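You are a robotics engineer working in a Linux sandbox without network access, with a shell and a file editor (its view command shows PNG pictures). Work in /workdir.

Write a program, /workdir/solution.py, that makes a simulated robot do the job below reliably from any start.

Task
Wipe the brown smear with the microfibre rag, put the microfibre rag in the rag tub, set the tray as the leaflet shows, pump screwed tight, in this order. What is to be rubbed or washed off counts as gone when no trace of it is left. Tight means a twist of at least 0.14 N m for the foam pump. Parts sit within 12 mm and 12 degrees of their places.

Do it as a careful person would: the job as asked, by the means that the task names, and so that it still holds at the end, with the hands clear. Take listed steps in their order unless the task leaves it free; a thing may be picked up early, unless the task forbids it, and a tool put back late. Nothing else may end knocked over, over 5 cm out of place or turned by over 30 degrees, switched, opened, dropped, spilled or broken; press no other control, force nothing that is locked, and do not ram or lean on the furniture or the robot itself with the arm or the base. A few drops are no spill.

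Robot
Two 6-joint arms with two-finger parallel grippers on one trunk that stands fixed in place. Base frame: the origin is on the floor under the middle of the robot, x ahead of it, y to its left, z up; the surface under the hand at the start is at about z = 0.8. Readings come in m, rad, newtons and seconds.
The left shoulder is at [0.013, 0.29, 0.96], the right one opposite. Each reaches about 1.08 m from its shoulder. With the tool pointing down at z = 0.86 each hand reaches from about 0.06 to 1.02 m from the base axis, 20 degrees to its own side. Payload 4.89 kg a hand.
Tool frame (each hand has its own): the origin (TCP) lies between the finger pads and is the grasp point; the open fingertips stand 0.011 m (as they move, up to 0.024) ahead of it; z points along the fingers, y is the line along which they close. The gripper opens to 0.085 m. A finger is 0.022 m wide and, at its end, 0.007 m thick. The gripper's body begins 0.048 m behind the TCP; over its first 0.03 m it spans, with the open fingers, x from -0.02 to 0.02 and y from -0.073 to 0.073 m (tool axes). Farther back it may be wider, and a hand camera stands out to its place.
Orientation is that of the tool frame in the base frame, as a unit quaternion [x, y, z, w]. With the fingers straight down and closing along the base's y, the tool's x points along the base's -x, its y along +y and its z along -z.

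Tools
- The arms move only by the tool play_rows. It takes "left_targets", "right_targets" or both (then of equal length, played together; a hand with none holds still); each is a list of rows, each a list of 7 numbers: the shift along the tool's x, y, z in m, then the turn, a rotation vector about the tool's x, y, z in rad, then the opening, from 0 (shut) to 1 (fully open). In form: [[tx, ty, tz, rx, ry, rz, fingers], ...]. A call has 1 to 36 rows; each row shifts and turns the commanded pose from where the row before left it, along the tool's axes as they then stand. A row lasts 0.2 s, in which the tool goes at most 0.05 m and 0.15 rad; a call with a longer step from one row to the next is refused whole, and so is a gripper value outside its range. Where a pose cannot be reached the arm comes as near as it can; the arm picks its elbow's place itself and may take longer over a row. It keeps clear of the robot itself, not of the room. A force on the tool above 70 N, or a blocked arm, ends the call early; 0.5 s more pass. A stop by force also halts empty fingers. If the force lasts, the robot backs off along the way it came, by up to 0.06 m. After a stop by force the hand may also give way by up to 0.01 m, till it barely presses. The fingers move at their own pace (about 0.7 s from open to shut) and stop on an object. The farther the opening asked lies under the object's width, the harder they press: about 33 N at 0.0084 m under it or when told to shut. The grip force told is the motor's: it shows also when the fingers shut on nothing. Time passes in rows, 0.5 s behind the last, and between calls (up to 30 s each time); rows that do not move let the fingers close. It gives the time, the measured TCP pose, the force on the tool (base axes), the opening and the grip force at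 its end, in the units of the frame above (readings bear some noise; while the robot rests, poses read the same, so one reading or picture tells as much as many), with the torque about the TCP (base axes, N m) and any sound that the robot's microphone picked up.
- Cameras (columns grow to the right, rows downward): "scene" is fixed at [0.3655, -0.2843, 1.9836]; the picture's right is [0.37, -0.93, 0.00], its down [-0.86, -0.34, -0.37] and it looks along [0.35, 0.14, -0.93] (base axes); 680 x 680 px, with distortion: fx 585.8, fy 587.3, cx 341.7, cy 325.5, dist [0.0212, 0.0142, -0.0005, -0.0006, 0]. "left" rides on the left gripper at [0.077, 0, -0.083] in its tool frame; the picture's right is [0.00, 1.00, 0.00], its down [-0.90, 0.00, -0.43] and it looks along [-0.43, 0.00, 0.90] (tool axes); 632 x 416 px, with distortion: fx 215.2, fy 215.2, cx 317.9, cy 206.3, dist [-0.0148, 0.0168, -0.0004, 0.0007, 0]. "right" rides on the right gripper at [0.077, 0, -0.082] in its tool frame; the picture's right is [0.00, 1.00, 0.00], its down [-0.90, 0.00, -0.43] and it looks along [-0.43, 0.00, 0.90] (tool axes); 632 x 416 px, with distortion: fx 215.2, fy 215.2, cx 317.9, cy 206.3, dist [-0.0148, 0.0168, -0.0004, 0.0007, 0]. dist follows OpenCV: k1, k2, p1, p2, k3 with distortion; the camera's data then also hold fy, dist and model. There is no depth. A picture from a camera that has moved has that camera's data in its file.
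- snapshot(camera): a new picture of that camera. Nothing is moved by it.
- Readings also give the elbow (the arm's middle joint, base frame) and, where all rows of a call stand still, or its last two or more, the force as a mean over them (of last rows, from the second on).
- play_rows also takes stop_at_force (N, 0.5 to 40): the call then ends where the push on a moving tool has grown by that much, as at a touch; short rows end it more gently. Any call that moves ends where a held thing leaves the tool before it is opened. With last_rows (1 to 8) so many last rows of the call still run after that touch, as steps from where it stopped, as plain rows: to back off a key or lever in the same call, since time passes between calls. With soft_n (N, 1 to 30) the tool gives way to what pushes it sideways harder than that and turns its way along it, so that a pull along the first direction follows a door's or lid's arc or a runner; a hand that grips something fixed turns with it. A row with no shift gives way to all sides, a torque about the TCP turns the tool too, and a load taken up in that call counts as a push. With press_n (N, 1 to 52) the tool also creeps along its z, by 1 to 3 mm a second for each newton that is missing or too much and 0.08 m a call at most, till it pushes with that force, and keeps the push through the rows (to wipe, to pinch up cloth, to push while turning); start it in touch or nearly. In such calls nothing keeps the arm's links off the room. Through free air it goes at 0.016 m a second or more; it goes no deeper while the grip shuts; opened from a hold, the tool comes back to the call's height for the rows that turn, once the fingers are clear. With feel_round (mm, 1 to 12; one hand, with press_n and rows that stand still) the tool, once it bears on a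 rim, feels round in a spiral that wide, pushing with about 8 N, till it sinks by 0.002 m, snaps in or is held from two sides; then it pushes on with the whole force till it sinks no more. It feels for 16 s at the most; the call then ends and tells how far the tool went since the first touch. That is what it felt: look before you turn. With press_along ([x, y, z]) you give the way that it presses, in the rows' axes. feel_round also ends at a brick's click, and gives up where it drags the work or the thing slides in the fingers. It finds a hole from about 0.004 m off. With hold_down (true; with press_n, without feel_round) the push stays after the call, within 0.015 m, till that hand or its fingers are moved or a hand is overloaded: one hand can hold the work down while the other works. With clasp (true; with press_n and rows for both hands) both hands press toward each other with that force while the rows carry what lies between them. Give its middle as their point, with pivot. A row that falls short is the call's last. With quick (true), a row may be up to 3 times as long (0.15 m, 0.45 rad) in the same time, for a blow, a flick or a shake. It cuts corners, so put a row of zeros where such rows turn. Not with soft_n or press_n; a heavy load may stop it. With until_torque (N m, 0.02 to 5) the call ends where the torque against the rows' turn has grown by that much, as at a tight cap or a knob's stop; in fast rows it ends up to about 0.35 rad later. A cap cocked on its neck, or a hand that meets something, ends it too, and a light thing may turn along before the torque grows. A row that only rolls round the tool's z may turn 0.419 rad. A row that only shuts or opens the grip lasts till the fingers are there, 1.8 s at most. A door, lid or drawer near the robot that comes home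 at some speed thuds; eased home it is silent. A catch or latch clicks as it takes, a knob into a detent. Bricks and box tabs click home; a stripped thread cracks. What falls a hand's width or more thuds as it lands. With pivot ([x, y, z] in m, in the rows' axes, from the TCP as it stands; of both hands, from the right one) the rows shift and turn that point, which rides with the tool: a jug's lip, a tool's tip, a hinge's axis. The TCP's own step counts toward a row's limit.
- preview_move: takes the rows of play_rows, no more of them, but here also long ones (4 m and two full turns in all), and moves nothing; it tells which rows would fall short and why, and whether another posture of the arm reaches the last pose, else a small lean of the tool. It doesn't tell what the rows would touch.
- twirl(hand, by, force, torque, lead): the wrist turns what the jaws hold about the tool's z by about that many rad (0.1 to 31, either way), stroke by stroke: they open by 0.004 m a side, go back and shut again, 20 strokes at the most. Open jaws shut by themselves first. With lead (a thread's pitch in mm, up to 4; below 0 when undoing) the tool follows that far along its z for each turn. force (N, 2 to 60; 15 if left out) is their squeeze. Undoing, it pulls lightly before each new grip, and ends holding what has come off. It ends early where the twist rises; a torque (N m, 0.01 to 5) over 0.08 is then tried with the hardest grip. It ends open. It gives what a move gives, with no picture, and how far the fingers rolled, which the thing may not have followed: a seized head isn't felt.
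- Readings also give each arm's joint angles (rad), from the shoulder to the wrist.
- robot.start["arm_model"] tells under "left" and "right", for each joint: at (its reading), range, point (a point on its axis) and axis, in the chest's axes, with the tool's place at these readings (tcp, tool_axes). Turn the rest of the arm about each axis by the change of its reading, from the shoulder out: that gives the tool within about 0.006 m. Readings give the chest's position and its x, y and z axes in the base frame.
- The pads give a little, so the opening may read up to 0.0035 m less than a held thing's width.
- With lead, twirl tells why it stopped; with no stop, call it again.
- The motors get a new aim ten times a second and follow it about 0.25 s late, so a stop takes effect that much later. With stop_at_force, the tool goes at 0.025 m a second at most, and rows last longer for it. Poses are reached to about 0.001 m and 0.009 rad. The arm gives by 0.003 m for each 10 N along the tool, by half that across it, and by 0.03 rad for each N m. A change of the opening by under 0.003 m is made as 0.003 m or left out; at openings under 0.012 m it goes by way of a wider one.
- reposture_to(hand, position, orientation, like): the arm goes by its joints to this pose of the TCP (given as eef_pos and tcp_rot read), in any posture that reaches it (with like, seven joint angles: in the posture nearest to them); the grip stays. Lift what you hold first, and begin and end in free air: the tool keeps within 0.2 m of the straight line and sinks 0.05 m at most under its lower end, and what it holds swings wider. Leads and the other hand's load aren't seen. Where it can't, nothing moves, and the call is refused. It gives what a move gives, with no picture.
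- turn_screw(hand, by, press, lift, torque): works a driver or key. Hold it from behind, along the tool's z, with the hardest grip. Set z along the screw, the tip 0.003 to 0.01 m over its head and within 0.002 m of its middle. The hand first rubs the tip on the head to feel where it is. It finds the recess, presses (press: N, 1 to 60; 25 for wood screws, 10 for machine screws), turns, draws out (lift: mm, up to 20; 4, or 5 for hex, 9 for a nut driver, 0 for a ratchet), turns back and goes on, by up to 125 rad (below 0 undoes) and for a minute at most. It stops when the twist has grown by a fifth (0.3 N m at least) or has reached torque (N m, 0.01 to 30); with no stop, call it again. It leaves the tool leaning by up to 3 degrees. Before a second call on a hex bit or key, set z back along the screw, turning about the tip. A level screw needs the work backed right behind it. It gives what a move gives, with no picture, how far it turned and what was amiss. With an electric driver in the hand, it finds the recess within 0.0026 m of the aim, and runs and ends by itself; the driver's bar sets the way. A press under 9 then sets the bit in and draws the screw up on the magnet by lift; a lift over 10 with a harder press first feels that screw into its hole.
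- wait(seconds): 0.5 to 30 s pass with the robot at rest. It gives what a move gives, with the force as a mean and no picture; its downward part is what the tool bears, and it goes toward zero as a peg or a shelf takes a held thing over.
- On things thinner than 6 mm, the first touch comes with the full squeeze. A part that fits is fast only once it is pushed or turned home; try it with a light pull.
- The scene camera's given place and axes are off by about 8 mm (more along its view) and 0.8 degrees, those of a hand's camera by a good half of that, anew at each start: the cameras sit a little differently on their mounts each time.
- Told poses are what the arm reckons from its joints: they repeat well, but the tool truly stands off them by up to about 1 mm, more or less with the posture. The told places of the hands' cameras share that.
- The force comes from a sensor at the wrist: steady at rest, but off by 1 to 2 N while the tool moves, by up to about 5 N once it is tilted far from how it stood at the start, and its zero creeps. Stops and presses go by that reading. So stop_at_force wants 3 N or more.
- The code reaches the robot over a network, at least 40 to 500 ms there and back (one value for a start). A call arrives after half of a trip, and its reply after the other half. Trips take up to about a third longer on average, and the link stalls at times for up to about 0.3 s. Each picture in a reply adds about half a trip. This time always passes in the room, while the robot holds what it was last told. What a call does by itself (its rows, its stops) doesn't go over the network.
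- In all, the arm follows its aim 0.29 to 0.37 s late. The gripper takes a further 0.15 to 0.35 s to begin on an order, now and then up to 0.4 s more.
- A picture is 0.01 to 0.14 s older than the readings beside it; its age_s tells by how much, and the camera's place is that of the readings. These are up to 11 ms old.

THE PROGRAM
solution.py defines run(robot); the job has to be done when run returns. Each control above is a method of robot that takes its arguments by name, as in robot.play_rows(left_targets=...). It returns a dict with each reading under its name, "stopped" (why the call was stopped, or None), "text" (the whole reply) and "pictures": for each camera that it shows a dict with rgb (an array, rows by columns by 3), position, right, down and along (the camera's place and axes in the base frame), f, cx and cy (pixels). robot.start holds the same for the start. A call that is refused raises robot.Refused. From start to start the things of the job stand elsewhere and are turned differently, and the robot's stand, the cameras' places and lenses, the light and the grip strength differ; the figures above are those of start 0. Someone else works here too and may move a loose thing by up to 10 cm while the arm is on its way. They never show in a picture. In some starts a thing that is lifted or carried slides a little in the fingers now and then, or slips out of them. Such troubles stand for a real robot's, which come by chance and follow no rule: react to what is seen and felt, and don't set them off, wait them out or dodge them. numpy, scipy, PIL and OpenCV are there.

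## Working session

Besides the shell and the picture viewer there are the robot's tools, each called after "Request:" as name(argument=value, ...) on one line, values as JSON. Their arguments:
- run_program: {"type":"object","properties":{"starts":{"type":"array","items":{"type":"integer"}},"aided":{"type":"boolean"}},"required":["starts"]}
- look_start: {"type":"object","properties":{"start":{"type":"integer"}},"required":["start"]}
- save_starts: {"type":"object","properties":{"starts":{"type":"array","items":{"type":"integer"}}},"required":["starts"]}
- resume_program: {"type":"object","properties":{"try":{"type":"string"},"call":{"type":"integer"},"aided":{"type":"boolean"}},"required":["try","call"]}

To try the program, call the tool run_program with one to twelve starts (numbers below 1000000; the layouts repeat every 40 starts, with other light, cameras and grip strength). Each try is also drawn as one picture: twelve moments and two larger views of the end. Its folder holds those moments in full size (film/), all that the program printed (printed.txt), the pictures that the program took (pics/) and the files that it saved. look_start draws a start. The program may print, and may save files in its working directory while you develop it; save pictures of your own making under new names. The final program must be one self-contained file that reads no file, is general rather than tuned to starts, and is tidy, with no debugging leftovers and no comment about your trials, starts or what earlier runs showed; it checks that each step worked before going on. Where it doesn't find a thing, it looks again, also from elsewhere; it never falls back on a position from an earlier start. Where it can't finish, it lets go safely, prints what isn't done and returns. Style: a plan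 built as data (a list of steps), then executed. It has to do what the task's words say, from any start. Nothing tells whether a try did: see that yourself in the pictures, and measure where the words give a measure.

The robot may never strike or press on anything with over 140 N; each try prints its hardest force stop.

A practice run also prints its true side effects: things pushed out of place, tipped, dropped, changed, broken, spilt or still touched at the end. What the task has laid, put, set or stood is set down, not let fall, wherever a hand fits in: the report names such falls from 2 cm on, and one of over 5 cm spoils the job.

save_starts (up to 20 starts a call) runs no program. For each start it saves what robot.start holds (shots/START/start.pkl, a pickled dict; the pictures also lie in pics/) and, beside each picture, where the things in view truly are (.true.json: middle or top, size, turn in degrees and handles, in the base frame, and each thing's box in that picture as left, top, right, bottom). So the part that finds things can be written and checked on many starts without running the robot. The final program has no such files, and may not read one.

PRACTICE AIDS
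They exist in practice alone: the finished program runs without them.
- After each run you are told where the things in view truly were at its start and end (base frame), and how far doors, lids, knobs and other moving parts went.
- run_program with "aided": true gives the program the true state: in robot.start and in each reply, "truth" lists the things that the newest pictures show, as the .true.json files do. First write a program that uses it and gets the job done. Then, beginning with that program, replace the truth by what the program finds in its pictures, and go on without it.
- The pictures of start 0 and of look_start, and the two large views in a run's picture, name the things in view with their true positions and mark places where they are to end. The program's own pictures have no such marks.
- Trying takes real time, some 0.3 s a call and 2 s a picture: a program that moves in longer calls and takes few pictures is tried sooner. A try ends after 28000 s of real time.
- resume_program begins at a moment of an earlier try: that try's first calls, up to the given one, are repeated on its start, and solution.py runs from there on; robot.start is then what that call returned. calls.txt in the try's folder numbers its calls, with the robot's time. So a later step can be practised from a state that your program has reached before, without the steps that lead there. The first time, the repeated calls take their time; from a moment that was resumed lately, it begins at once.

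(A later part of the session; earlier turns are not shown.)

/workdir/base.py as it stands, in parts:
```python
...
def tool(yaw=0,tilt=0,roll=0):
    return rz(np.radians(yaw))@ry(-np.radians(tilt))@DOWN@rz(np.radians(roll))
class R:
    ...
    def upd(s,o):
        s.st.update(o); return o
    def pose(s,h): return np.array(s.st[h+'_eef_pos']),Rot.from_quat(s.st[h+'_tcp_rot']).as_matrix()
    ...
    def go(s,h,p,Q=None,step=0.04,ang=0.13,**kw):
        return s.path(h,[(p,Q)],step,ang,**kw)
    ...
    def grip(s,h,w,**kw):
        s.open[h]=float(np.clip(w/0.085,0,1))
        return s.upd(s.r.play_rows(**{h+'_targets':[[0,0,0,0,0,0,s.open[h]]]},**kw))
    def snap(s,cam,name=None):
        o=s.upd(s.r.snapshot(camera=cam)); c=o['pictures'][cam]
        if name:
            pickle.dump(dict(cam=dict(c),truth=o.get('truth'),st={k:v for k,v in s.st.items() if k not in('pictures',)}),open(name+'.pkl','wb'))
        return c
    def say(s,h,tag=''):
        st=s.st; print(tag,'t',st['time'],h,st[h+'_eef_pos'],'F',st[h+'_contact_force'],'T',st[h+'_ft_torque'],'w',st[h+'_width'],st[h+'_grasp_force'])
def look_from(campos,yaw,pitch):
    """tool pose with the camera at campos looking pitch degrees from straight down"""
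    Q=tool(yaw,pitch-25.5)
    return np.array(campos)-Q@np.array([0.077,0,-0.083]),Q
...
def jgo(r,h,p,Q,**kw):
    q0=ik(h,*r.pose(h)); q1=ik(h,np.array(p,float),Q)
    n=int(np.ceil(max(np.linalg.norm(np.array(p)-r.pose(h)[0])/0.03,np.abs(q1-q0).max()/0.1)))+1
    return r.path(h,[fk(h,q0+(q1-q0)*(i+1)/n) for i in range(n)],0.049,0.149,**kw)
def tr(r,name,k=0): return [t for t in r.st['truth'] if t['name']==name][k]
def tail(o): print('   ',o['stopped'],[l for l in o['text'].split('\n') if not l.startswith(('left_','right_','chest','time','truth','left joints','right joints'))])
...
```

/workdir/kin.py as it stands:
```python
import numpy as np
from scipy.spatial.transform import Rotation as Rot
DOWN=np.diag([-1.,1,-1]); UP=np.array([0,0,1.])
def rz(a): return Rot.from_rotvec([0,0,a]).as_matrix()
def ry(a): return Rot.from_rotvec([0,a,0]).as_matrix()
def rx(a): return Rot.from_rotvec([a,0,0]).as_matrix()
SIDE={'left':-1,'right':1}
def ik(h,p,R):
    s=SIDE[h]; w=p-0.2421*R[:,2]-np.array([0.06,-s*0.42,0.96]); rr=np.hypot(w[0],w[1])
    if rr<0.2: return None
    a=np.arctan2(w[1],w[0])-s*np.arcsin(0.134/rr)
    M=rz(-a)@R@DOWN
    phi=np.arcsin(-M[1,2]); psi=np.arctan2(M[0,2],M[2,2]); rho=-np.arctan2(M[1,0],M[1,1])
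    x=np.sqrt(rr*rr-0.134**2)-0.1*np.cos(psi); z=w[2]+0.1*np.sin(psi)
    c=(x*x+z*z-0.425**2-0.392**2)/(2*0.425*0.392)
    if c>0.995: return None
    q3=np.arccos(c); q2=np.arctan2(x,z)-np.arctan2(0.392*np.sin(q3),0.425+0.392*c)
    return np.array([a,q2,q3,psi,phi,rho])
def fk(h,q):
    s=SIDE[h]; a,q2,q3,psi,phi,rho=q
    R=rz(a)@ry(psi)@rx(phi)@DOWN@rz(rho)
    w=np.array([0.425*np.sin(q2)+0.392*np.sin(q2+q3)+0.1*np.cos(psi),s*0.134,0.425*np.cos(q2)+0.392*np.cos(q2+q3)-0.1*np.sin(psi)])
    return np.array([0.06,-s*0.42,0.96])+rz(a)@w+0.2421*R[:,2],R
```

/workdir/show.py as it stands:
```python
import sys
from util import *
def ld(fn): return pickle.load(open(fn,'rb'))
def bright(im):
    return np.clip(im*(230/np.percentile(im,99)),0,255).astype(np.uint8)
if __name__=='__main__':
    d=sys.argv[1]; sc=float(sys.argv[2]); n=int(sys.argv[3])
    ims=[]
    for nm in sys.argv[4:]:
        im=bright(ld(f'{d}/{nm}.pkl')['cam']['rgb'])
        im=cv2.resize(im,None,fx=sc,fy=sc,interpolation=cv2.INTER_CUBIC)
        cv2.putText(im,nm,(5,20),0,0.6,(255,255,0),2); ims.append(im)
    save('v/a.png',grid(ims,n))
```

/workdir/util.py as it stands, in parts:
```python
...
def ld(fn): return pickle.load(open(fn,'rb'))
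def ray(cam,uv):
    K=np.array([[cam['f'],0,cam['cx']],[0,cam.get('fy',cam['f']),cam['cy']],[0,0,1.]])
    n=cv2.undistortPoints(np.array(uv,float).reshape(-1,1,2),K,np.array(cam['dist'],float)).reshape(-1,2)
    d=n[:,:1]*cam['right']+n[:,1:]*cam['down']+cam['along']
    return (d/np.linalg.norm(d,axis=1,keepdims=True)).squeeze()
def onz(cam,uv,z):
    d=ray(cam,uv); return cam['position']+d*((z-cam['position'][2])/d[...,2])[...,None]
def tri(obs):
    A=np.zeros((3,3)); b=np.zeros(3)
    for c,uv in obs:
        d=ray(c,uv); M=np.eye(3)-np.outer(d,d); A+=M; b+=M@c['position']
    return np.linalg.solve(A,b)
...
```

View /workdir/v/a.png

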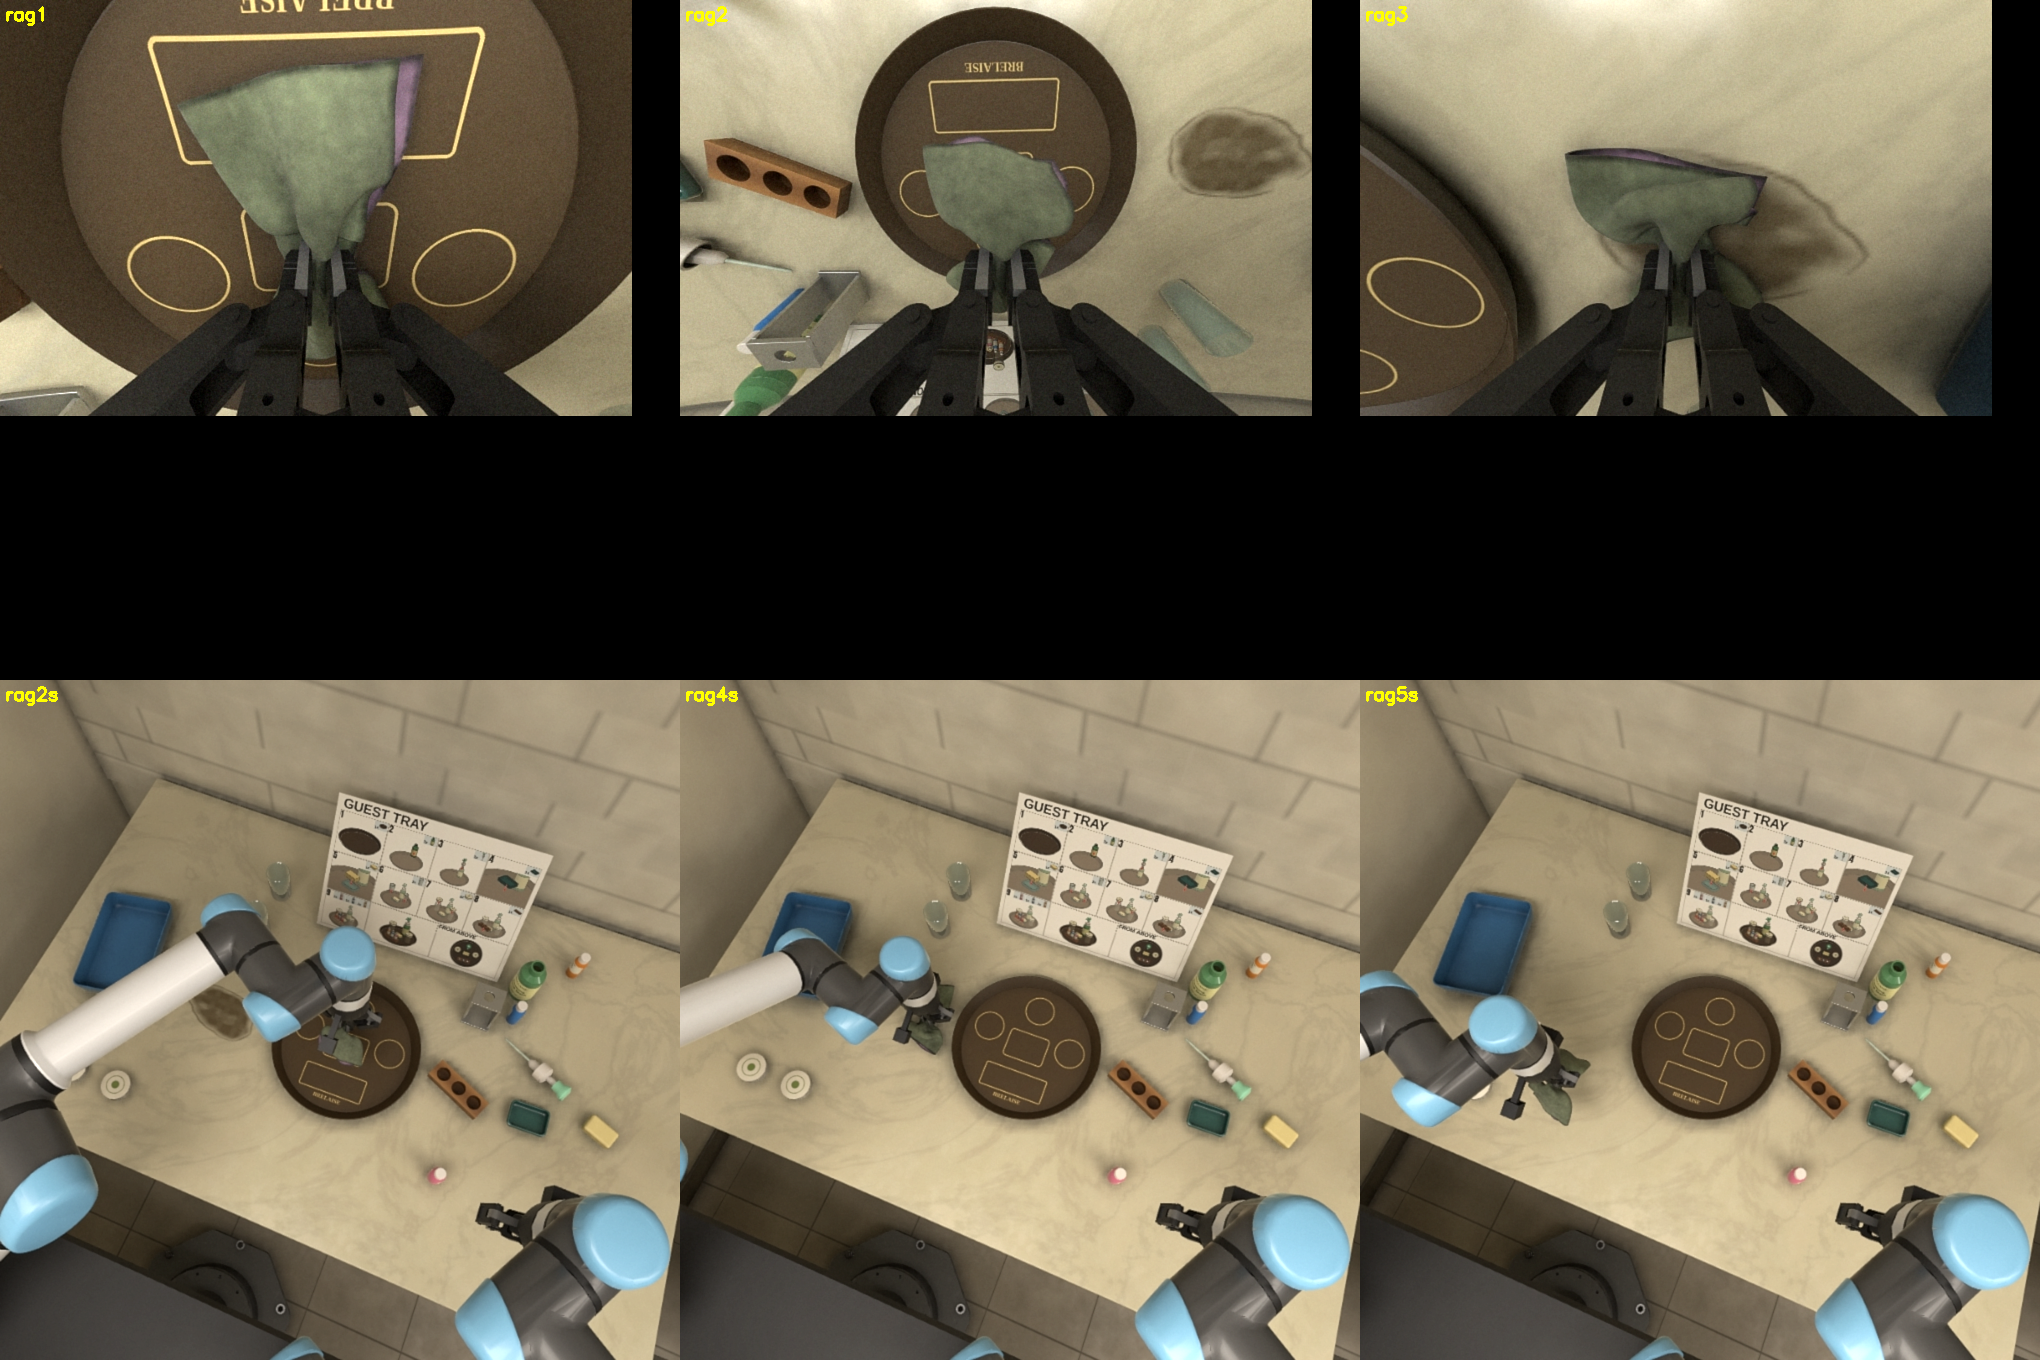

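```bash
cd /workdir; python3 -c "
from util import *
np.set_printoptions(precision=4,suppress=True)
a=ld('runs/004_start0/stand0.pkl')['cam']; b=ld('runs/004_start0/pump0.pkl')['cam']
A=lambda u,v:(u/2.4+120-0.29,v/2.4+50-0.29); B=lambda u,v:((u-912)/2.4+120-0.29,v/2.4+50-0.29)
tip=tri([(a,A(371,264)),(b,B(1574,357))]); print('tip',tip)
col=tri([(a,A(175,171)),(b,B(1367,238))]); print('col',col,np.linalg.norm(col-tip))
hd=tri([(a,A(25,92)),(b,B(1195,148))]); print('head',hd,np.linalg.norm(hd-tip))
ax=(hd-tip)/np.linalg.norm(hd-tip); print(ax)
def st(uv):
    d=ray(b,uv); w=b['position']-tip; M=np.array([ax,-d]).T; s,t=np.linalg.lstsq(M,w,rcond=None)[0]; return round(s,4),round(np.linalg.norm(tip+s*ax-b['position']-t*d),4)
for p in [(1222,102),(1243,107),(1254,132),(1292,162),(1286,174),(1336,202),(1342,194),(1367,178),(1419,211),(1417,236),(1440,252),(1450,274),(1450,280),(1570,350),(1198,202),(1218,204),(1268,219),(1318,272),(1369,300),(1416,297)]: print(p,st(B(*p)))
print('stand hole',tri([(a,A(489,388)),(ld('runs/003_start0/leaf0.pkl')['cam'],np.array((123,197))/1.6)]))
s=ld('runs/005_start0/rag5s.pkl')['cam']
print('counter corners',onz(s,(158,99),0.8),onz(s,(0,432),0.8),onz(s,(679,272),0.8),onz(s,(679,480),0.8),onz(s,(655,679),0.8),onz(s,(50,275),0.8))
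"
cat base.py > solution.py; cat >> solution.py <<'E'
def run(robot):
    r=R(robot); t0=time.time(); L='left'; H='right'; r.open[L]=0
    Q=tool(100,0,0)
    jgo(r,L,[0.728,0.377,0.98],tool(0)); r.go(L,[0.728,0.377,0.86]); r.snap(L,'tub0'); r.grip(L,0.05); r.go(L,[0.728,0.377,0.98]); r.snap(L,'tub1'); r.open[L]=1
    print(tr(r,'microfibre rag'))
    jgo(r,L,*look_from([0.66,0.135,1.05],0,0)); r.snap(L,'clean')
    jgo(r,L,[0.45,0.3,1.15],tool())
    print('t',time.time()-t0)
    Q=tool(-10,20); b=np.array([0.959,-0.454,0.885])
    jgo(r,H,b-0.1*Q[:,2],Q); r.snap(H,'bot0'); r.go(H,b); r.grip(H,0.04); r.say(H,'bottle'); r.snap(H,'bot1')
    r.go(H,b+[-0.02,0,0.13]); jgo(r,H,[0.79,-0.15,1.0],Q); r.go(H,[0.79,-0.15,0.90]); r.go(H,[0.79,-0.15,0.87],stop_at_force=4); r.say(H,'set'); r.grip(H,0.085); r.go(H,r.pose(H)[0]-0.1*Q[:,2]); r.snap(H,'bot2')
    print(tr(r,'foam wash bottle'))
    print('t',time.time()-t0)
E
```

```text
tip [ 0.8491 -0.4511  0.789 ]
col [ 0.7971 -0.5379  0.8174] 0.10513585736217193
head [ 0.767  -0.5894  0.8288] 0.16564224128407384
[-0.4956 -0.8347  0.2402]
(1222, 102) (np.float64(0.1628), np.float64(0.0137))
(1243, 107) (np.float64(0.1571), np.float64(0.0157))
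(1254, 132) (np.float64(0.1514), np.float64(0.0111))
(1292, 162) (np.float64(0.1376), np.float64(0.0093))
(1286, 174) (np.float64(0.1377), np.float64(0.0052))
(1336, 202) (np.float64(0.1195), np.float64(0.0056))
(1342, 194) (np.float64(0.119), np.float64(0.0088))
(1367, 178) (np.float64(0.1143), np.float64(0.0173))
(1419, 211) (np.float64(0.093), np.float64(0.0172))
(1417, 236) (np.float64(0.0889), np.float64(0.0097))
(1440, 252) (np.float64(0.0781), np.float64(0.0091))
(1450, 274) (np.float64(0.0701), np.float64(0.0041))
(1450, 280) (np.float64(0.0689), np.float64(0.0022))
(1570, 350) (np.float64(0.0041), np.float64(0.0022))
(1198, 202) (np.float64(0.1576), np.float64(0.0158))
(1218, 204) (np.float64(0.1522), np.float64(0.0134))
(1268, 219) (np.float64(0.1367), np.float64(0.0101))
(1318, 272) (np.float64(0.1145), np.float64(0.0178))
(1369, 300) (np.float64(0.0935), np.float64(0.0183))
(1416, 297) (np.float64(0.0776), np.float64(0.0093))
stand hole [ 0.8795 -0.3842  0.8951]
counter corners [1.2107 0.5565 0.8   ] [0.3388 0.4439 0.8   ] [ 1.2052 -0.7639  0.8   ] [ 0.7484 -0.8409  0.8   ] [ 0.3961 -0.8554  0.8   ] [0.678  0.5424 0.8   ]
```

Request:
resume_program(try="005_start0", call=37, aided=true)

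```text
start 0: the program ran to its end; ended at 96 s after 21 calls; force stops 0; side effects: none; picture: runs/006_start0/film.png
truly, at the start (base frame, m): microfibre rag middle [0.696, -0.151, 0.807], its own corners [[0.589, -0.116, 0.805], [0.586, -0.128, 0.808], [0.782, -0.091, 0.807], [0.786, -0.089, 0.805]], 53% lying open; brown smear middle [0.678, 0.135, 0.8], turned -90.0 degrees; tub top [0.733, 0.368, 0.804], turned -75.0 degrees; guest tray middle [0.7, -0.151, 0.812], turned -89.0 degrees; foam wash bottle middle [0.959, -0.454, 0.862], turned -127.0 degrees; miniature block middle [0.699, -0.393, 0.812], turned -114.0 degrees; body lotion miniature middle [1.042, -0.546, 0.841], turned -170.0 degrees; mouth rinse miniature middle [0.891, -0.455, 0.841], turned 96.0 degrees; face gel miniature middle [0.521, -0.405, 0.841], turned 45.0 degrees; tooth glass middle [0.884, 0.131, 0.843], turned -58.0 degrees; glass cover middle [0.793, 0.135, 0.808], turned -66.0 degrees; tooth glass middle [0.99, 0.126, 0.843], turned 9.0 degrees; glass cover middle [0.687, 0.145, 0.808], turned -147.0 degrees; china dish middle [0.696, -0.541, 0.808], turned 92.0 degrees; guest soap middle [0.724, -0.677, 0.811], turned 68.0 degrees; foam pump middle [0.802, -0.525, 0.811], turned -30.0 degrees
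truly, at the end (base frame, m): microfibre rag middle [0.734, 0.381, 0.817], its own corners [[0.704, 0.429, 0.805], [0.695, 0.421, 0.809], [0.783, 0.443, 0.807], [0.779, 0.444, 0.805]], 30% lying open; tub top [0.728, 0.377, 0.804], turned -80.0 degrees; guest tray middle [0.7, -0.151, 0.812], turned -89.0 degrees; foam wash bottle middle [0.792, -0.15, 0.866], turned -124.0 degrees; miniature block middle [0.699, -0.393, 0.812], turned -114.0 degrees; body lotion miniature middle [1.042, -0.546, 0.841], turned -170.0 degrees; mouth rinse miniature middle [0.891, -0.455, 0.841], turned 96.0 degrees; face gel miniature middle [0.521, -0.405, 0.841], turned 45.0 degrees; tooth glass middle [0.884, 0.131, 0.843], turned -58.0 degrees; glass cover middle [0.45, 0.35, 0.808], turned -66.0 degrees; tooth glass middle [0.99, 0.126, 0.843], turned 9.0 degrees; glass cover middle [0.451, 0.25, 0.808], turned -146.0 degrees; china dish middle [0.696, -0.541, 0.808], turned 92.0 degrees; guest soap middle [0.724, -0.677, 0.811], turned 68.0 degrees; foam pump middle [0.802, -0.525, 0.811], turned -30.0 degrees; pump stand middle [0.873, -0.385, 0.851], turned -90.0 degrees
{'name': 'microfibre rag', 'centre': [0.734, 0.381, 0.817], 'corners': [[0.82, 0.355, 0.805], [0.783, 0.443, 0.807], [0.692, 0.419, 0.826], [0.66, 0.341, 0.806]], 'top_z': 0.851, 'own_corners': [[0.704, 0.429, 0.805], [0.695, 0.421, 0.809], [0.783, 0.443, 0.807], [0.779, 0.444, 0.805]], 'lies_open': 0.3}
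t 21.234801292419434
bottle t 85.2 right [0.9585, -0.4539, 0.8853] F [-0.3, -0.2, -0.4] T [-0.02, -0.06, 0.03] w 0.0541 32.7
stopped stopped in row 1 (right hand): the force on the tool changed by as much as was asked; the commanded pose now lies on the row's line, as far along as the tool got
set t 93.2 right [0.7913, -0.1497, 0.89] F [-0.2, 0.1, -1.6] T [0.0, -0.03, 0.02] w 0.0536 32.4
{'name': 'foam wash bottle', 'centre': [0.792, -0.15, 0.866], 'size': [0.054, 0.054, 0.125], 'yaw': -124.0, 'tilt': 0, 'foot_top_z': [0.804, 0.929]}
t 34.79128098487854
```

```bash
cd /workdir; cat base.py > solution.py; cat >> solution.py <<'E'
def run(robot):
    r=R(robot); t0=time.time(); L='left'; H='right'; r.open[H]=0.65
    ax=np.array([-0.489,-0.847,0.208]); c=np.array([0.792,-0.542,0.8237])
    b=np.radians(30); z=np.array([0.5*np.sin(b),0.866*np.sin(b),-np.cos(b)]); x=-ax-z*(-ax@z); x/=np.linalg.norm(x); Q=np.array([x,np.cross(z,x),z]).T
    p=c-0.008*z
    r.go(H,r.pose(H)[0]+[0,0,0.08])
    jgo(r,H,p-0.2*z,Q); r.go(H,p-0.06*z); r.snap(H,'p0'); r.go(H,p); r.grip(H,0.0); r.say(H,'pump'); r.snap(H,'p1')
    r.go(H,p+[0,0,0.22]); r.snap(H,'p2'); print(tr(r,'foam pump'))
    ang=np.degrees(np.arccos(-ax@z)); Q2=tool(10,ang); off=Q2@Q.T@(p-c)
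    top=np.array([0.792,-0.15,0.929])
    jgo(r,H,top+[0,0,0.105+0.015]+off,Q2); r.snap(H,'p3'); print(tr(r,'foam pump'))
    jgo(r,L,*look_from([0.68,0.03,1.05],-55,55)); r.snap(L,'p3l')
    r.go(H,top+[0,0,0.05]+off,stop_at_force=4); r.snap(H,'p4');r.snap(L,'p4l'); r.say(H,'in')
    r.go(H,top+[0,0,-0.01]+off,stop_at_force=4); r.snap(H,'p5');r.snap(L,'p5l'); r.say(H,'in'); print(tr(r,'foam pump'))
    r.grip(H,0.06); r.go(H,r.pose(H)[0]-0.08*Q2[:,2]); r.snap(H,'p6'); r.snap(L,'p6l'); print(tr(r,'foam pump'),tr(r,'foam wash bottle'))
    print('t',time.time()-t0)
E
```

```text
(no output)
```

Request:
resume_program(try="006_start0", call=58, aided=true)

```text
start 0: the program ran to its end; ended at 130 s after 23 calls; force stops 0; side effects: none; picture: runs/007_start0/film.png
truly, at the start (base frame, m): microfibre rag middle [0.696, -0.151, 0.807], its own corners [[0.589, -0.116, 0.805], [0.586, -0.128, 0.808], [0.782, -0.091, 0.807], [0.786, -0.089, 0.805]], 53% lying open; brown smear middle [0.678, 0.135, 0.8], turned -90.0 degrees; tub top [0.733, 0.368, 0.804], turned -75.0 degrees; guest tray middle [0.7, -0.151, 0.812], turned -89.0 degrees; foam wash bottle middle [0.959, -0.454, 0.862], turned -127.0 degrees; miniature block middle [0.699, -0.393, 0.812], turned -114.0 degrees; body lotion miniature middle [1.042, -0.546, 0.841], turned -170.0 degrees; mouth rinse miniature middle [0.891, -0.455, 0.841], turned 96.0 degrees; face gel miniature middle [0.521, -0.405, 0.841], turned 45.0 degrees; tooth glass middle [0.884, 0.131, 0.843], turned -58.0 degrees; glass cover middle [0.793, 0.135, 0.808], turned -66.0 degrees; tooth glass middle [0.99, 0.126, 0.843], turned 9.0 degrees; glass cover middle [0.687, 0.145, 0.808], turned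 -147.0 degrees; china dish middle [0.696, -0.541, 0.808], turned 92.0 degrees; guest soap middle [0.724, -0.677, 0.811], turned 68.0 degrees; foam pump middle [0.802, -0.525, 0.811], turned -30.0 degrees
truly, at the end (base frame, m): microfibre rag middle [0.734, 0.381, 0.817], its own corners [[0.704, 0.429, 0.805], [0.695, 0.421, 0.809], [0.783, 0.443, 0.807], [0.779, 0.444, 0.805]], 30% lying open; guest tray middle [0.7, -0.151, 0.812], turned -89.0 degrees; foam wash bottle middle [0.789, -0.15, 0.866], turned -128.0 degrees; miniature block middle [0.699, -0.393, 0.812], turned -114.0 degrees; body lotion miniature middle [1.042, -0.546, 0.841], turned -170.0 degrees; mouth rinse miniature middle [0.891, -0.455, 0.841], turned 96.0 degrees; face gel miniature middle [0.521, -0.405, 0.841], turned 45.0 degrees; tooth glass middle [0.884, 0.131, 0.843], turned -58.0 degrees; glass cover middle [0.45, 0.35, 0.808], turned -66.0 degrees; tooth glass middle [0.99, 0.126, 0.843], turned 9.0 degrees; glass cover middle [0.451, 0.25, 0.808], turned -146.0 degrees; china dish middle [0.696, -0.541, 0.808], turned 92.0 degrees; guest soap middle [0.724, -0.677, 0.811], turned 68.0 degrees; foam pump middle [0.797, -0.15, 0.91], turned 90.0 degrees; pump stand middle [0.873, -0.385, 0.851], turned -90.0 degrees; tray leaflet middle [1.048, -0.188, 0.933], turned -88.0 degrees
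pump t 106.7 right [0.7893, -0.546, 0.83] F [0.1, -1.7, 0.9] T [0.1, 0.01, 0.11] w 0.0367 32.8
{'name': 'foam pump', 'centre': [0.802, -0.525, 1.032], 'size': [0.037, 0.053, 0.165], 'yaw': -30.0, 'tilt': 78, 'foot_top_z': [0.99, 1.075]}
{'name': 'foam pump', 'centre': [0.799, -0.15, 1.027], 'size': [0.037, 0.053, 0.165], 'yaw': 90.0, 'tilt': 1, 'foot_top_z': [0.944, 1.11]}
in t 122.8 right [0.7868, -0.151, 0.9844] F [-0.7, -1.0, -1.4] T [0.06, -0.19, 0.17] w 0.0364 33.0
stopped stopped in row 2 (right hand): the force on the tool changed by as much as was asked; the commanded pose now lies on the row's line, as far along as the tool got
in t 126.1 right [0.7865, -0.1513, 0.937] F [-0.5, -0.6, -1.0] T [0.01, -0.23, 0.12] w 0.0364 32.8
{'name': 'foam pump', 'centre': [0.799, -0.15, 0.91], 'size': [0.037, 0.053, 0.165], 'yaw': 90.0, 'tilt': 1, 'foot_top_z': [0.827, 0.993]}
{'name': 'foam pump', 'centre': [0.797, -0.15, 0.91], 'size': [0.037, 0.053, 0.165], 'yaw': 90.0, 'tilt': 0, 'foot_top_z': [0.827, 0.992]} {'name': 'foam wash bottle', 'centre': [0.789, -0.15, 0.866], 'size': [0.054, 0.054, 0.125], 'yaw': -128.0, 'tilt': 0, 'foot_top_z': [0.804, 0.929]}
t 29.692660808563232
```

```bash
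cd /workdir; python3 show.py runs/007_start0 1 3 p0 p1 p3 p4 p5 p6 p3l p5l p6l
```

```text
(no output)
```

View /workdir/v/a.png

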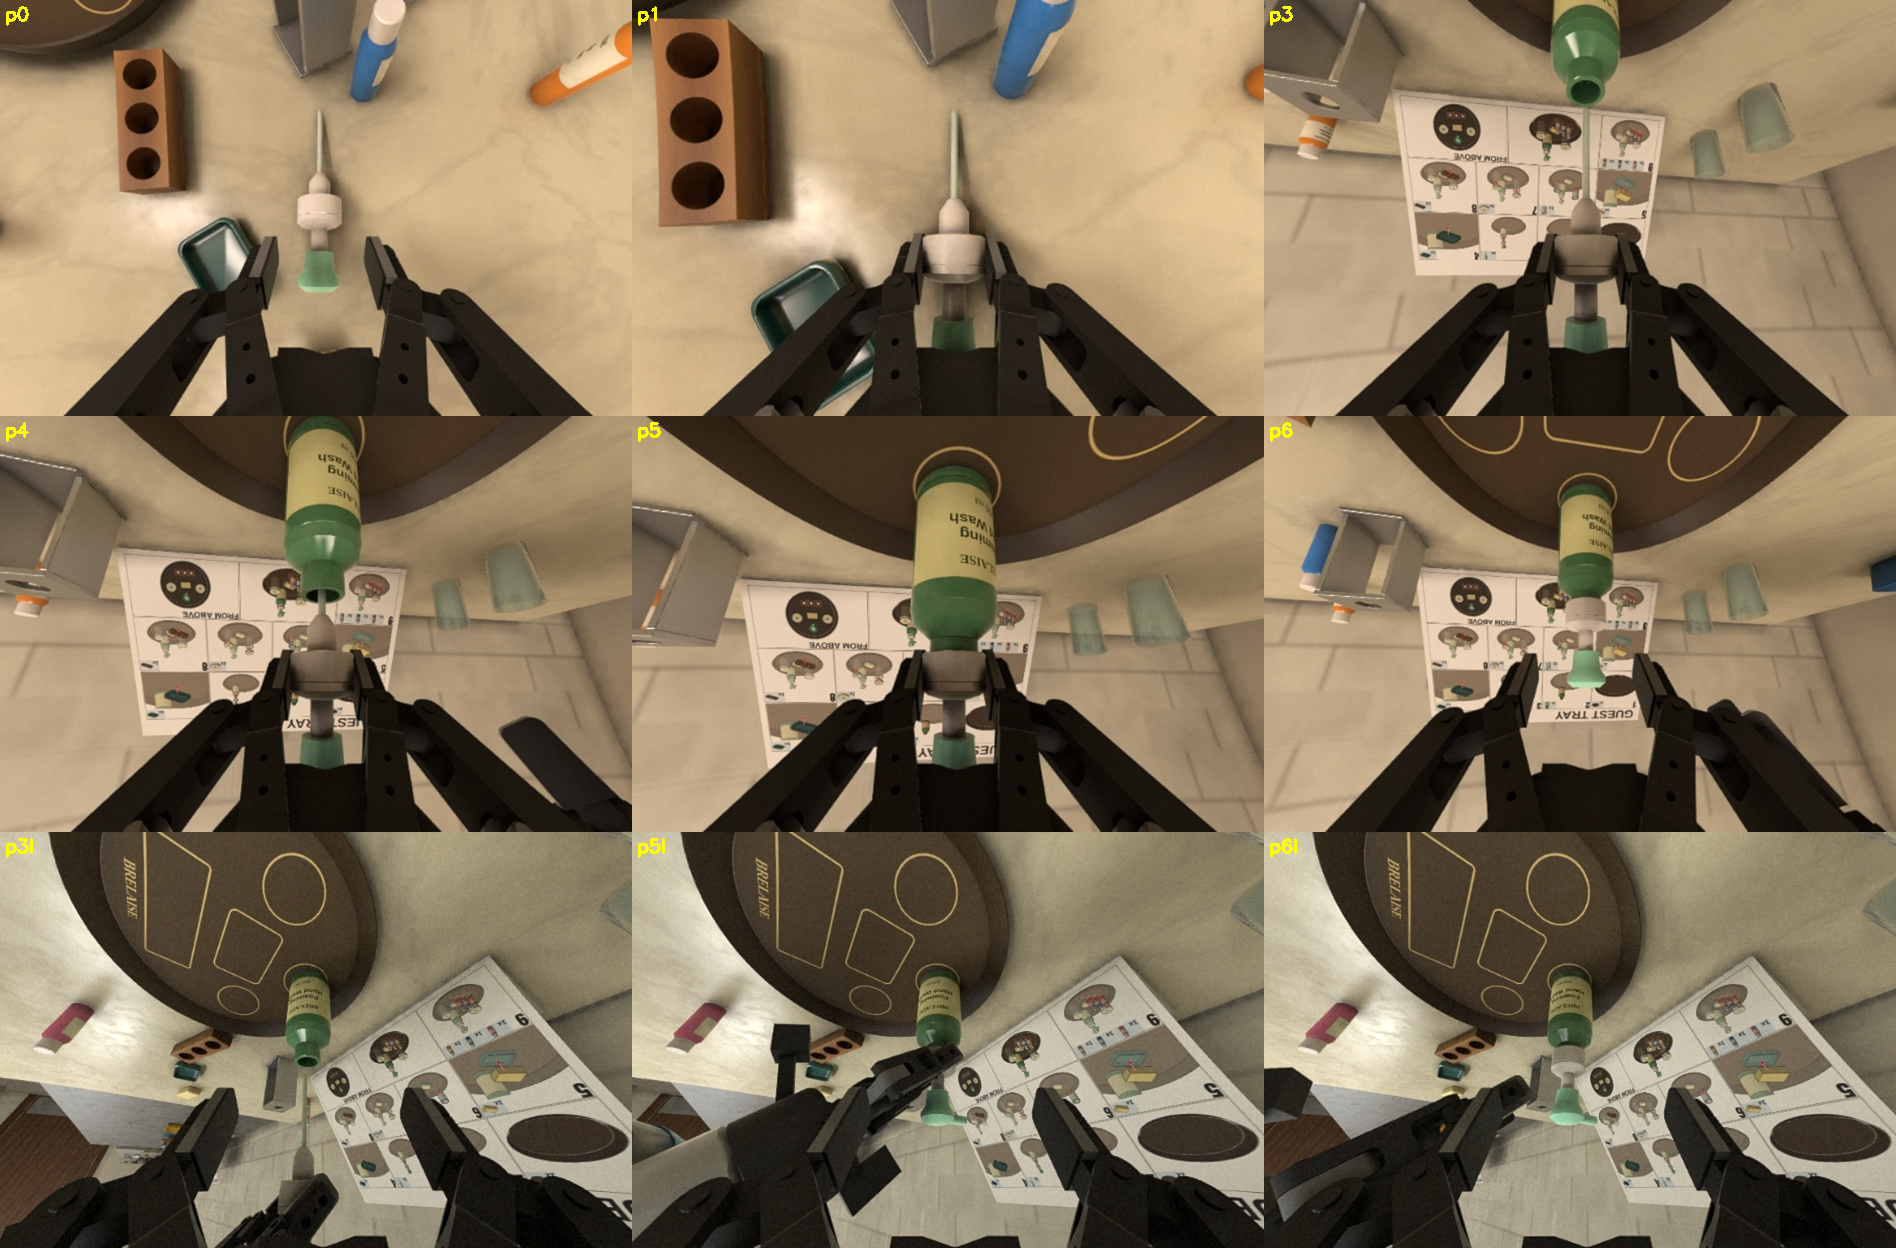

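```bash
cd /workdir; cat base.py > solution.py; cat >> solution.py <<'E'
def run(robot):
    r=R(robot); t0=time.time(); L='left'; H='right'; r.open[H]=0.75
    def rep(tag):
        r.snap(L); a,b=tr(r,'foam pump'),tr(r,'foam wash bottle'); r.say(H,tag); print('    rho',round(ik(H,*r.pose(H))[5],3),'pump',a['centre'],a['yaw'],a['tilt'],a['foot_top_z'],'bottle',b['centre'],b['yaw'],b['tilt'])
    jgo(r,L,*look_from([0.6,0.12,1.0],-55,50))
    r.go(H,r.pose(H)[0]+[0,0,0.06])
    c=np.array([0.789,-0.15,0.948]); Q=tool(175)
    jgo(r,H,c+[0,0,0.09],tool(90)); jgo(r,H,c+[0,0,0.09],Q); r.go(H,c,stop_at_force=4); rep('down'); r.grip(H,0); rep('grip'); r.snap(L,'s0'); r.snap(H,'s0r')
    for i in range(7):
        o=r.upd(robot.play_rows(right_targets=[[0,0,0,0,0,0,0]]*3+[[0,0,0,0,0,0.2,0]]*4+[[0,0,0,0,0,0,0]]*3,press_n=15,until_torque=0.25)); tail(o); rep('turn')
        if o['stopped']: break
    r.snap(L,'s1')
    print('t',time.time()-t0)
E
```

```text
(no output)
```

Request:
resume_program(try="007_start0", call=81, aided=true)

```text
start 0: the program ran to its end; ended at 168 s after 25 calls; force stops 0; side effects: wt pump is still touched; picture: runs/008_start0/film.png
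truly, at the start (base frame, m): microfibre rag middle [0.696, -0.151, 0.807], its own corners [[0.589, -0.116, 0.805], [0.586, -0.128, 0.808], [0.782, -0.091, 0.807], [0.786, -0.089, 0.805]], 53% lying open; brown smear middle [0.678, 0.135, 0.8], turned -90.0 degrees; tub top [0.733, 0.368, 0.804], turned -75.0 degrees; guest tray middle [0.7, -0.151, 0.812], turned -89.0 degrees; foam wash bottle middle [0.959, -0.454, 0.862], turned -127.0 degrees; miniature block middle [0.699, -0.393, 0.812], turned -114.0 degrees; body lotion miniature middle [1.042, -0.546, 0.841], turned -170.0 degrees; mouth rinse miniature middle [0.891, -0.455, 0.841], turned 96.0 degrees; face gel miniature middle [0.521, -0.405, 0.841], turned 45.0 degrees; tooth glass middle [0.884, 0.131, 0.843], turned -58.0 degrees; glass cover middle [0.793, 0.135, 0.808], turned -66.0 degrees; tooth glass middle [0.99, 0.126, 0.843], turned 9.0 degrees; glass cover middle [0.687, 0.145, 0.808], turned -147.0 degrees; china dish middle [0.696, -0.541, 0.808], turned 92.0 degrees; guest soap middle [0.724, -0.677, 0.811], turned 68.0 degrees; foam pump middle [0.802, -0.525, 0.811], turned -30.0 degrees
truly, at the end (base frame, m): microfibre rag middle [0.734, 0.381, 0.817], its own corners [[0.704, 0.429, 0.805], [0.695, 0.421, 0.809], [0.783, 0.443, 0.807], [0.779, 0.444, 0.805]], 30% lying open; guest tray middle [0.699, -0.151, 0.812], turned -89.0 degrees; foam wash bottle middle [0.79, -0.147, 0.867], turned -142.0 degrees; miniature block middle [0.699, -0.393, 0.812], turned -114.0 degrees; body lotion miniature middle [1.042, -0.546, 0.841], turned -170.0 degrees; mouth rinse miniature middle [0.891, -0.455, 0.841], turned 96.0 degrees; face gel miniature middle [0.521, -0.405, 0.841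], turned 45.0 degrees; tooth glass middle [0.884, 0.131, 0.843], turned -58.0 degrees; glass cover middle [0.45, 0.35, 0.808], turned -66.0 degrees; tooth glass middle [0.99, 0.126, 0.843], turned 9.0 degrees; glass cover middle [0.451, 0.25, 0.808], turned -146.0 degrees; china dish middle [0.696, -0.541, 0.808], turned 92.0 degrees; guest soap middle [0.724, -0.677, 0.811], turned 68.0 degrees; foam pump middle [0.796, -0.141, 0.906], turned 139.0 degrees; tray leaflet middle [1.048, -0.188, 0.933], turned -88.0 degrees; pump stand middle [0.873, -0.385, 0.851], turned -90.0 degrees
down t 144.9 right [0.7889, -0.15, 0.9483] F [1.1, 0.0, 0.2] T [-0.01, 0.15, 0.0] w 0.0636 0.0
    rho -2.872 pump [0.799, -0.148, 0.91] 100.0 0 [0.827, 0.992] bottle [0.792, -0.149, 0.866] -128.0 0
grip t 147.2 right [0.7889, -0.1498, 0.9484] F [1.2, 0.0, 0.2] T [0.0, 0.15, 0.0] w 0.0367 32.9
    rho -2.872 pump [0.799, -0.149, 0.91] 100.0 0 [0.827, 0.992] bottle [0.792, -0.15, 0.866] -128.0 0
    None []
turn t 150.5 right [0.7897, -0.1486, 0.9478] F [-0.5, 2.3, 17.0] T [0.08, 0.03, 0.02] w 0.0367 32.3
    rho -2.078 pump [0.798, -0.155, 0.909] 54.0 0 [0.827, 0.992] bottle [0.792, -0.15, 0.866] -128.0 0
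    None []
turn t 153.4 right [0.7906, -0.1485, 0.9475] F [4.1, 1.5, 15.0] T [0.07, -0.1, 0.01] w 0.0367 31.9
    rho -1.279 pump [0.792, -0.159, 0.909] 8.0 0 [0.826, 0.992] bottle [0.791, -0.151, 0.867] -129.0 0
    None []
turn t 156.3 right [0.7916, -0.15, 0.9471] F [4.9, -0.2, 14.1] T [-0.06, -0.19, 0.01] w 0.0367 32.5
    rho -0.471 pump [0.785, -0.158, 0.908] -38.0 0 [0.826, 0.991] bottle [0.79, -0.152, 0.867] -131.0 1
    None []
turn t 159.2 right [0.7911, -0.1514, 0.9464] F [3.5, -3.1, 15.4] T [-0.14, 0.01, 0.01] w 0.0367 32.8
    rho 0.323 pump [0.781, -0.152, 0.908] -84.0 1 [0.825, 0.991] bottle [0.789, -0.151, 0.867] -132.0 1
    None []
turn t 162.2 right [0.7894, -0.1509, 0.9458] F [-0.3, -3.7, 15.0] T [-0.2, 0.16, 0.01] w 0.0367 32.7
    rho 1.131 pump [0.782, -0.144, 0.907] -130.0 0 [0.825, 0.99] bottle [0.788, -0.149, 0.866] -136.0 0
    None []
turn t 165.1 right [0.7889, -0.1501, 0.9456] F [-2.6, -2.4, 14.2] T [-0.03, 0.34, 0.01] w 0.0367 32.0
    rho 1.931 pump [0.789, -0.14, 0.907] -176.0 1 [0.824, 0.99] bottle [0.789, -0.148, 0.867] -138.0 1
    None []
turn t 168.0 right [0.7887, -0.1491, 0.9452] F [-1.9, 1.4, 13.8] T [0.07, 0.2, -0.02] w 0.0367 32.4
    rho 2.723 pump [0.796, -0.141, 0.906] 139.0 1 [0.824, 0.989] bottle [0.79, -0.147, 0.867] -142.0 1
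t 43.21776103973389
```

```bash
cd /workdir; cat base.py > solution.py; cat >> solution.py <<'E'
def run(robot):
    r=R(robot); t0=time.time(); L='left'; H='right'
    def rep(tag):
        r.snap(L); a,b=tr(r,'foam pump'),tr(r,'foam wash bottle'); r.say(H,tag); print('    rho',round(ik(H,*r.pose(H))[5],3),'pump',a['centre'],a['yaw'],a['tilt'],a['foot_top_z'],'bottle',b['centre'],b['yaw'],b['tilt'])
        return a,b
    for k in range(3):
        r.grip(H,0.06); r.go(H,r.pose(H)[0]+[0,0,0.085]); a,b=rep('up')
        yaw=a['yaw']-90
        opts=[tool(yaw),tool(yaw+180)]; c=np.array([*b['centre'][:2],a['foot_top_z'][1]-0.044])
        Q=min(opts,key=lambda Q: ik(H,c,Q)[5] if ik(H,c,Q)[5]>-3 else 9)
        jgo(r,H,c+[0,0,0.085],Q); r.go(H,c); r.grip(H,0); rep('grip')
        while ik(H,*r.pose(H))[5]<2.0:
            o=r.upd(robot.play_rows(right_targets=[[0,0,0,0,0,0,0]]*3+[[0,0,0,0,0,0.15,0]]*6+[[0,0,0,0,0,0,0]]*3,press_n=20,until_torque=0.25)); tail(o); rep('turn')
            if o['stopped']: break
        if o['stopped']: break
    for k in range(4):
        o=r.upd(robot.play_rows(right_targets=[[0,0,0,0,0,0,0]]*3+[[0,0,0,0,0,0.03,0]]*3+[[0,0,0,0,0,0,0]]*3,press_n=30)); tail(o); rep('more')
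    r.snap(L,'s1')
    print('t',time.time()-t0)
E
```

```text
(no output)
```

Request:
resume_program(try="008_start0", call=106, aided=true)

```text
start 0: the program ran to its end; ended at 263 s after 50 calls; force stops 0; side effects: wt pump is still touched; picture: runs/009_start0/film.png
truly, at the start (base frame, m): microfibre rag middle [0.696, -0.151, 0.807], its own corners [[0.589, -0.116, 0.805], [0.586, -0.128, 0.808], [0.782, -0.091, 0.807], [0.786, -0.089, 0.805]], 53% lying open; brown smear middle [0.678, 0.135, 0.8], turned -90.0 degrees; tub top [0.733, 0.368, 0.804], turned -75.0 degrees; guest tray middle [0.7, -0.151, 0.812], turned -89.0 degrees; foam wash bottle middle [0.959, -0.454, 0.862], turned -127.0 degrees; miniature block middle [0.699, -0.393, 0.812], turned -114.0 degrees; body lotion miniature middle [1.042, -0.546, 0.841], turned -170.0 degrees; mouth rinse miniature middle [0.891, -0.455, 0.841], turned 96.0 degrees; face gel miniature middle [0.521, -0.405, 0.841], turned 45.0 degrees; tooth glass middle [0.884, 0.131, 0.843], turned -58.0 degrees; glass cover middle [0.793, 0.135, 0.808], turned -66.0 degrees; tooth glass middle [0.99, 0.126, 0.843], turned 9.0 degrees; glass cover middle [0.687, 0.145, 0.808], turned -147.0 degrees; china dish middle [0.696, -0.541, 0.808], turned 92.0 degrees; guest soap middle [0.724, -0.677, 0.811], turned 68.0 degrees; foam pump middle [0.802, -0.525, 0.811], turned -30.0 degrees
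truly, at the end (base frame, m): microfibre rag middle [0.734, 0.381, 0.817], its own corners [[0.704, 0.429, 0.805], [0.695, 0.421, 0.809], [0.783, 0.443, 0.807], [0.779, 0.444, 0.805]], 30% lying open; guest tray middle [0.7, -0.15, 0.812], turned -89.0 degrees; foam wash bottle middle [0.794, -0.147, 0.866], turned -84.0 degrees; miniature block middle [0.699, -0.393, 0.812], turned -114.0 degrees; body lotion miniature middle [1.042, -0.546, 0.841], turned -170.0 degrees; mouth rinse miniature middle [0.891, -0.455, 0.841], turned 96.0 degrees; face gel miniature middle [0.521, -0.405, 0.841], turned 45.0 degrees; tooth glass middle [0.884, 0.131, 0.843], turned -58.0 degrees; glass cover middle [0.45, 0.35, 0.808], turned -66.0 degrees; tooth glass middle [0.99, 0.126, 0.843], turned 9.0 degrees; glass cover middle [0.451, 0.25, 0.808], turned -146.0 degrees; china dish middle [0.696, -0.541, 0.808], turned 92.0 degrees; guest soap middle [0.724, -0.677, 0.811], turned 68.0 degrees; foam pump middle [0.789, -0.153, 0.904], turned -37.0 degrees; tray leaflet middle [1.048, -0.188, 0.933], turned -88.0 degrees; pump stand middle [0.873, -0.385, 0.851], turned -90.0 degrees
 22.9] T [0.03, 0.31, 0.05] w 0.0372 32.4
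    rho 0.674 pump [0.785, -0.144, 0.904] -118.0 0 [0.821, 0.986] bottle [0.791, -0.148, 0.866] -175.0 0
    None []
turn t 219.6 right [0.7914, -0.1478, 0.9423] F [-0.2, -1.5, 20.2] T [0.09, 0.19, 0.07] w 0.0372 33.0
    rho 1.572 pump [0.79, -0.14, 0.904] -170.0 0 [0.821, 0.986] bottle [0.791, -0.148, 0.866] 135.0 0
    None []
turn t 224.5 right [0.7916, -0.1468, 0.9422] F [-0.1, -0.4, 19.0] T [0.09, 0.11, 0.09] w 0.0372 32.4
    rho 2.475 pump [0.797, -0.141, 0.904] 139.0 0 [0.821, 0.986] bottle [0.792, -0.147, 0.866] 83.0 0
up t 227.9 right [0.7913, -0.1474, 1.0157] F [0.3, -0.1, -0.4] T [0.01, 0.04, 0.0] w 0.06 0.1
    rho 2.475 pump [0.797, -0.141, 0.904] 139.0 0 [0.821, 0.986] bottle [0.792, -0.147, 0.866] 83.0 0
grip t 238.3 right [0.7919, -0.1464, 0.9423] F [0.5, -0.2, 0.6] T [0.0, 0.07, 0.01] w 0.0372 32.9
    rho -0.669 pump [0.797, -0.141, 0.904] 139.0 0 [0.821, 0.986] bottle [0.792, -0.147, 0.867] 83.0 0
    None []
turn t 242.8 right [0.7926, -0.1469, 0.9421] F [-1.5, -2.1, 22.4] T [-0.07, 0.36, 0.07] w 0.0372 32.8
    rho 0.231 pump [0.8, -0.147, 0.904] 87.0 0 [0.821, 0.986] bottle [0.792, -0.147, 0.866] 32.0 0
    None []
turn t 247.3 right [0.7929, -0.1477, 0.9421] F [-1.0, -2.0, 20.9] T [-0.2, 0.4, 0.07] w 0.0372 32.4
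    rho 1.126 pump [0.797, -0.153, 0.904] 36.0 0 [0.821, 0.986] bottle [0.793, -0.147, 0.866] -19.0 0
    None []
turn t 251.9 right [0.7929, -0.1475, 0.9421] F [1.4, -1.4, 20.0] T [-0.28, 0.32, 0.05] w 0.0372 32.9
    rho 2.028 pump [0.791, -0.154, 0.904] -16.0 0 [0.821, 0.986] bottle [0.794, -0.147, 0.866] -71.0 0
    None []
more t 254.6 right [0.7933, -0.1474, 0.942] F [-1.0, -3.2, 29.0] T [-0.26, 0.55, 0.11] w 0.0372 33.1
    rho 2.115 pump [0.791, -0.154, 0.904] -21.0 0 [0.821, 0.986] bottle [0.794, -0.146, 0.866] -72.0 0
    None []
more t 257.3 right [0.7931, -0.1474, 0.942] F [-0.3, -2.1, 30.7] T [-0.25, 0.44, 0.1] w 0.0372 32.6
    rho 2.209 pump [0.79, -0.154, 0.904] -26.0 0 [0.821, 0.986] bottle [0.794, -0.147, 0.866] -74.0 0
    None []
more t 260.0 right [0.7932, -0.1476, 0.9419] F [0.1, -4.9, 27.5] T [-0.31, 0.62, 0.18] w 0.0372 32.9
    rho 2.295 pump [0.79, -0.153, 0.904] -31.0 0 [0.821, 0.986] bottle [0.794, -0.147, 0.866] -79.0 0
    None []
more t 262.7 right [0.7932, -0.1478, 0.9419] F [-1.6, -3.2, 30.5] T [-0.25, 0.49, 0.13] w 0.0372 32.5
    rho 2.387 pump [0.789, -0.153, 0.904] -36.0 0 [0.821, 0.986] bottle [0.794, -0.147, 0.866] -84.0 0
t 102.82521653175354
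```

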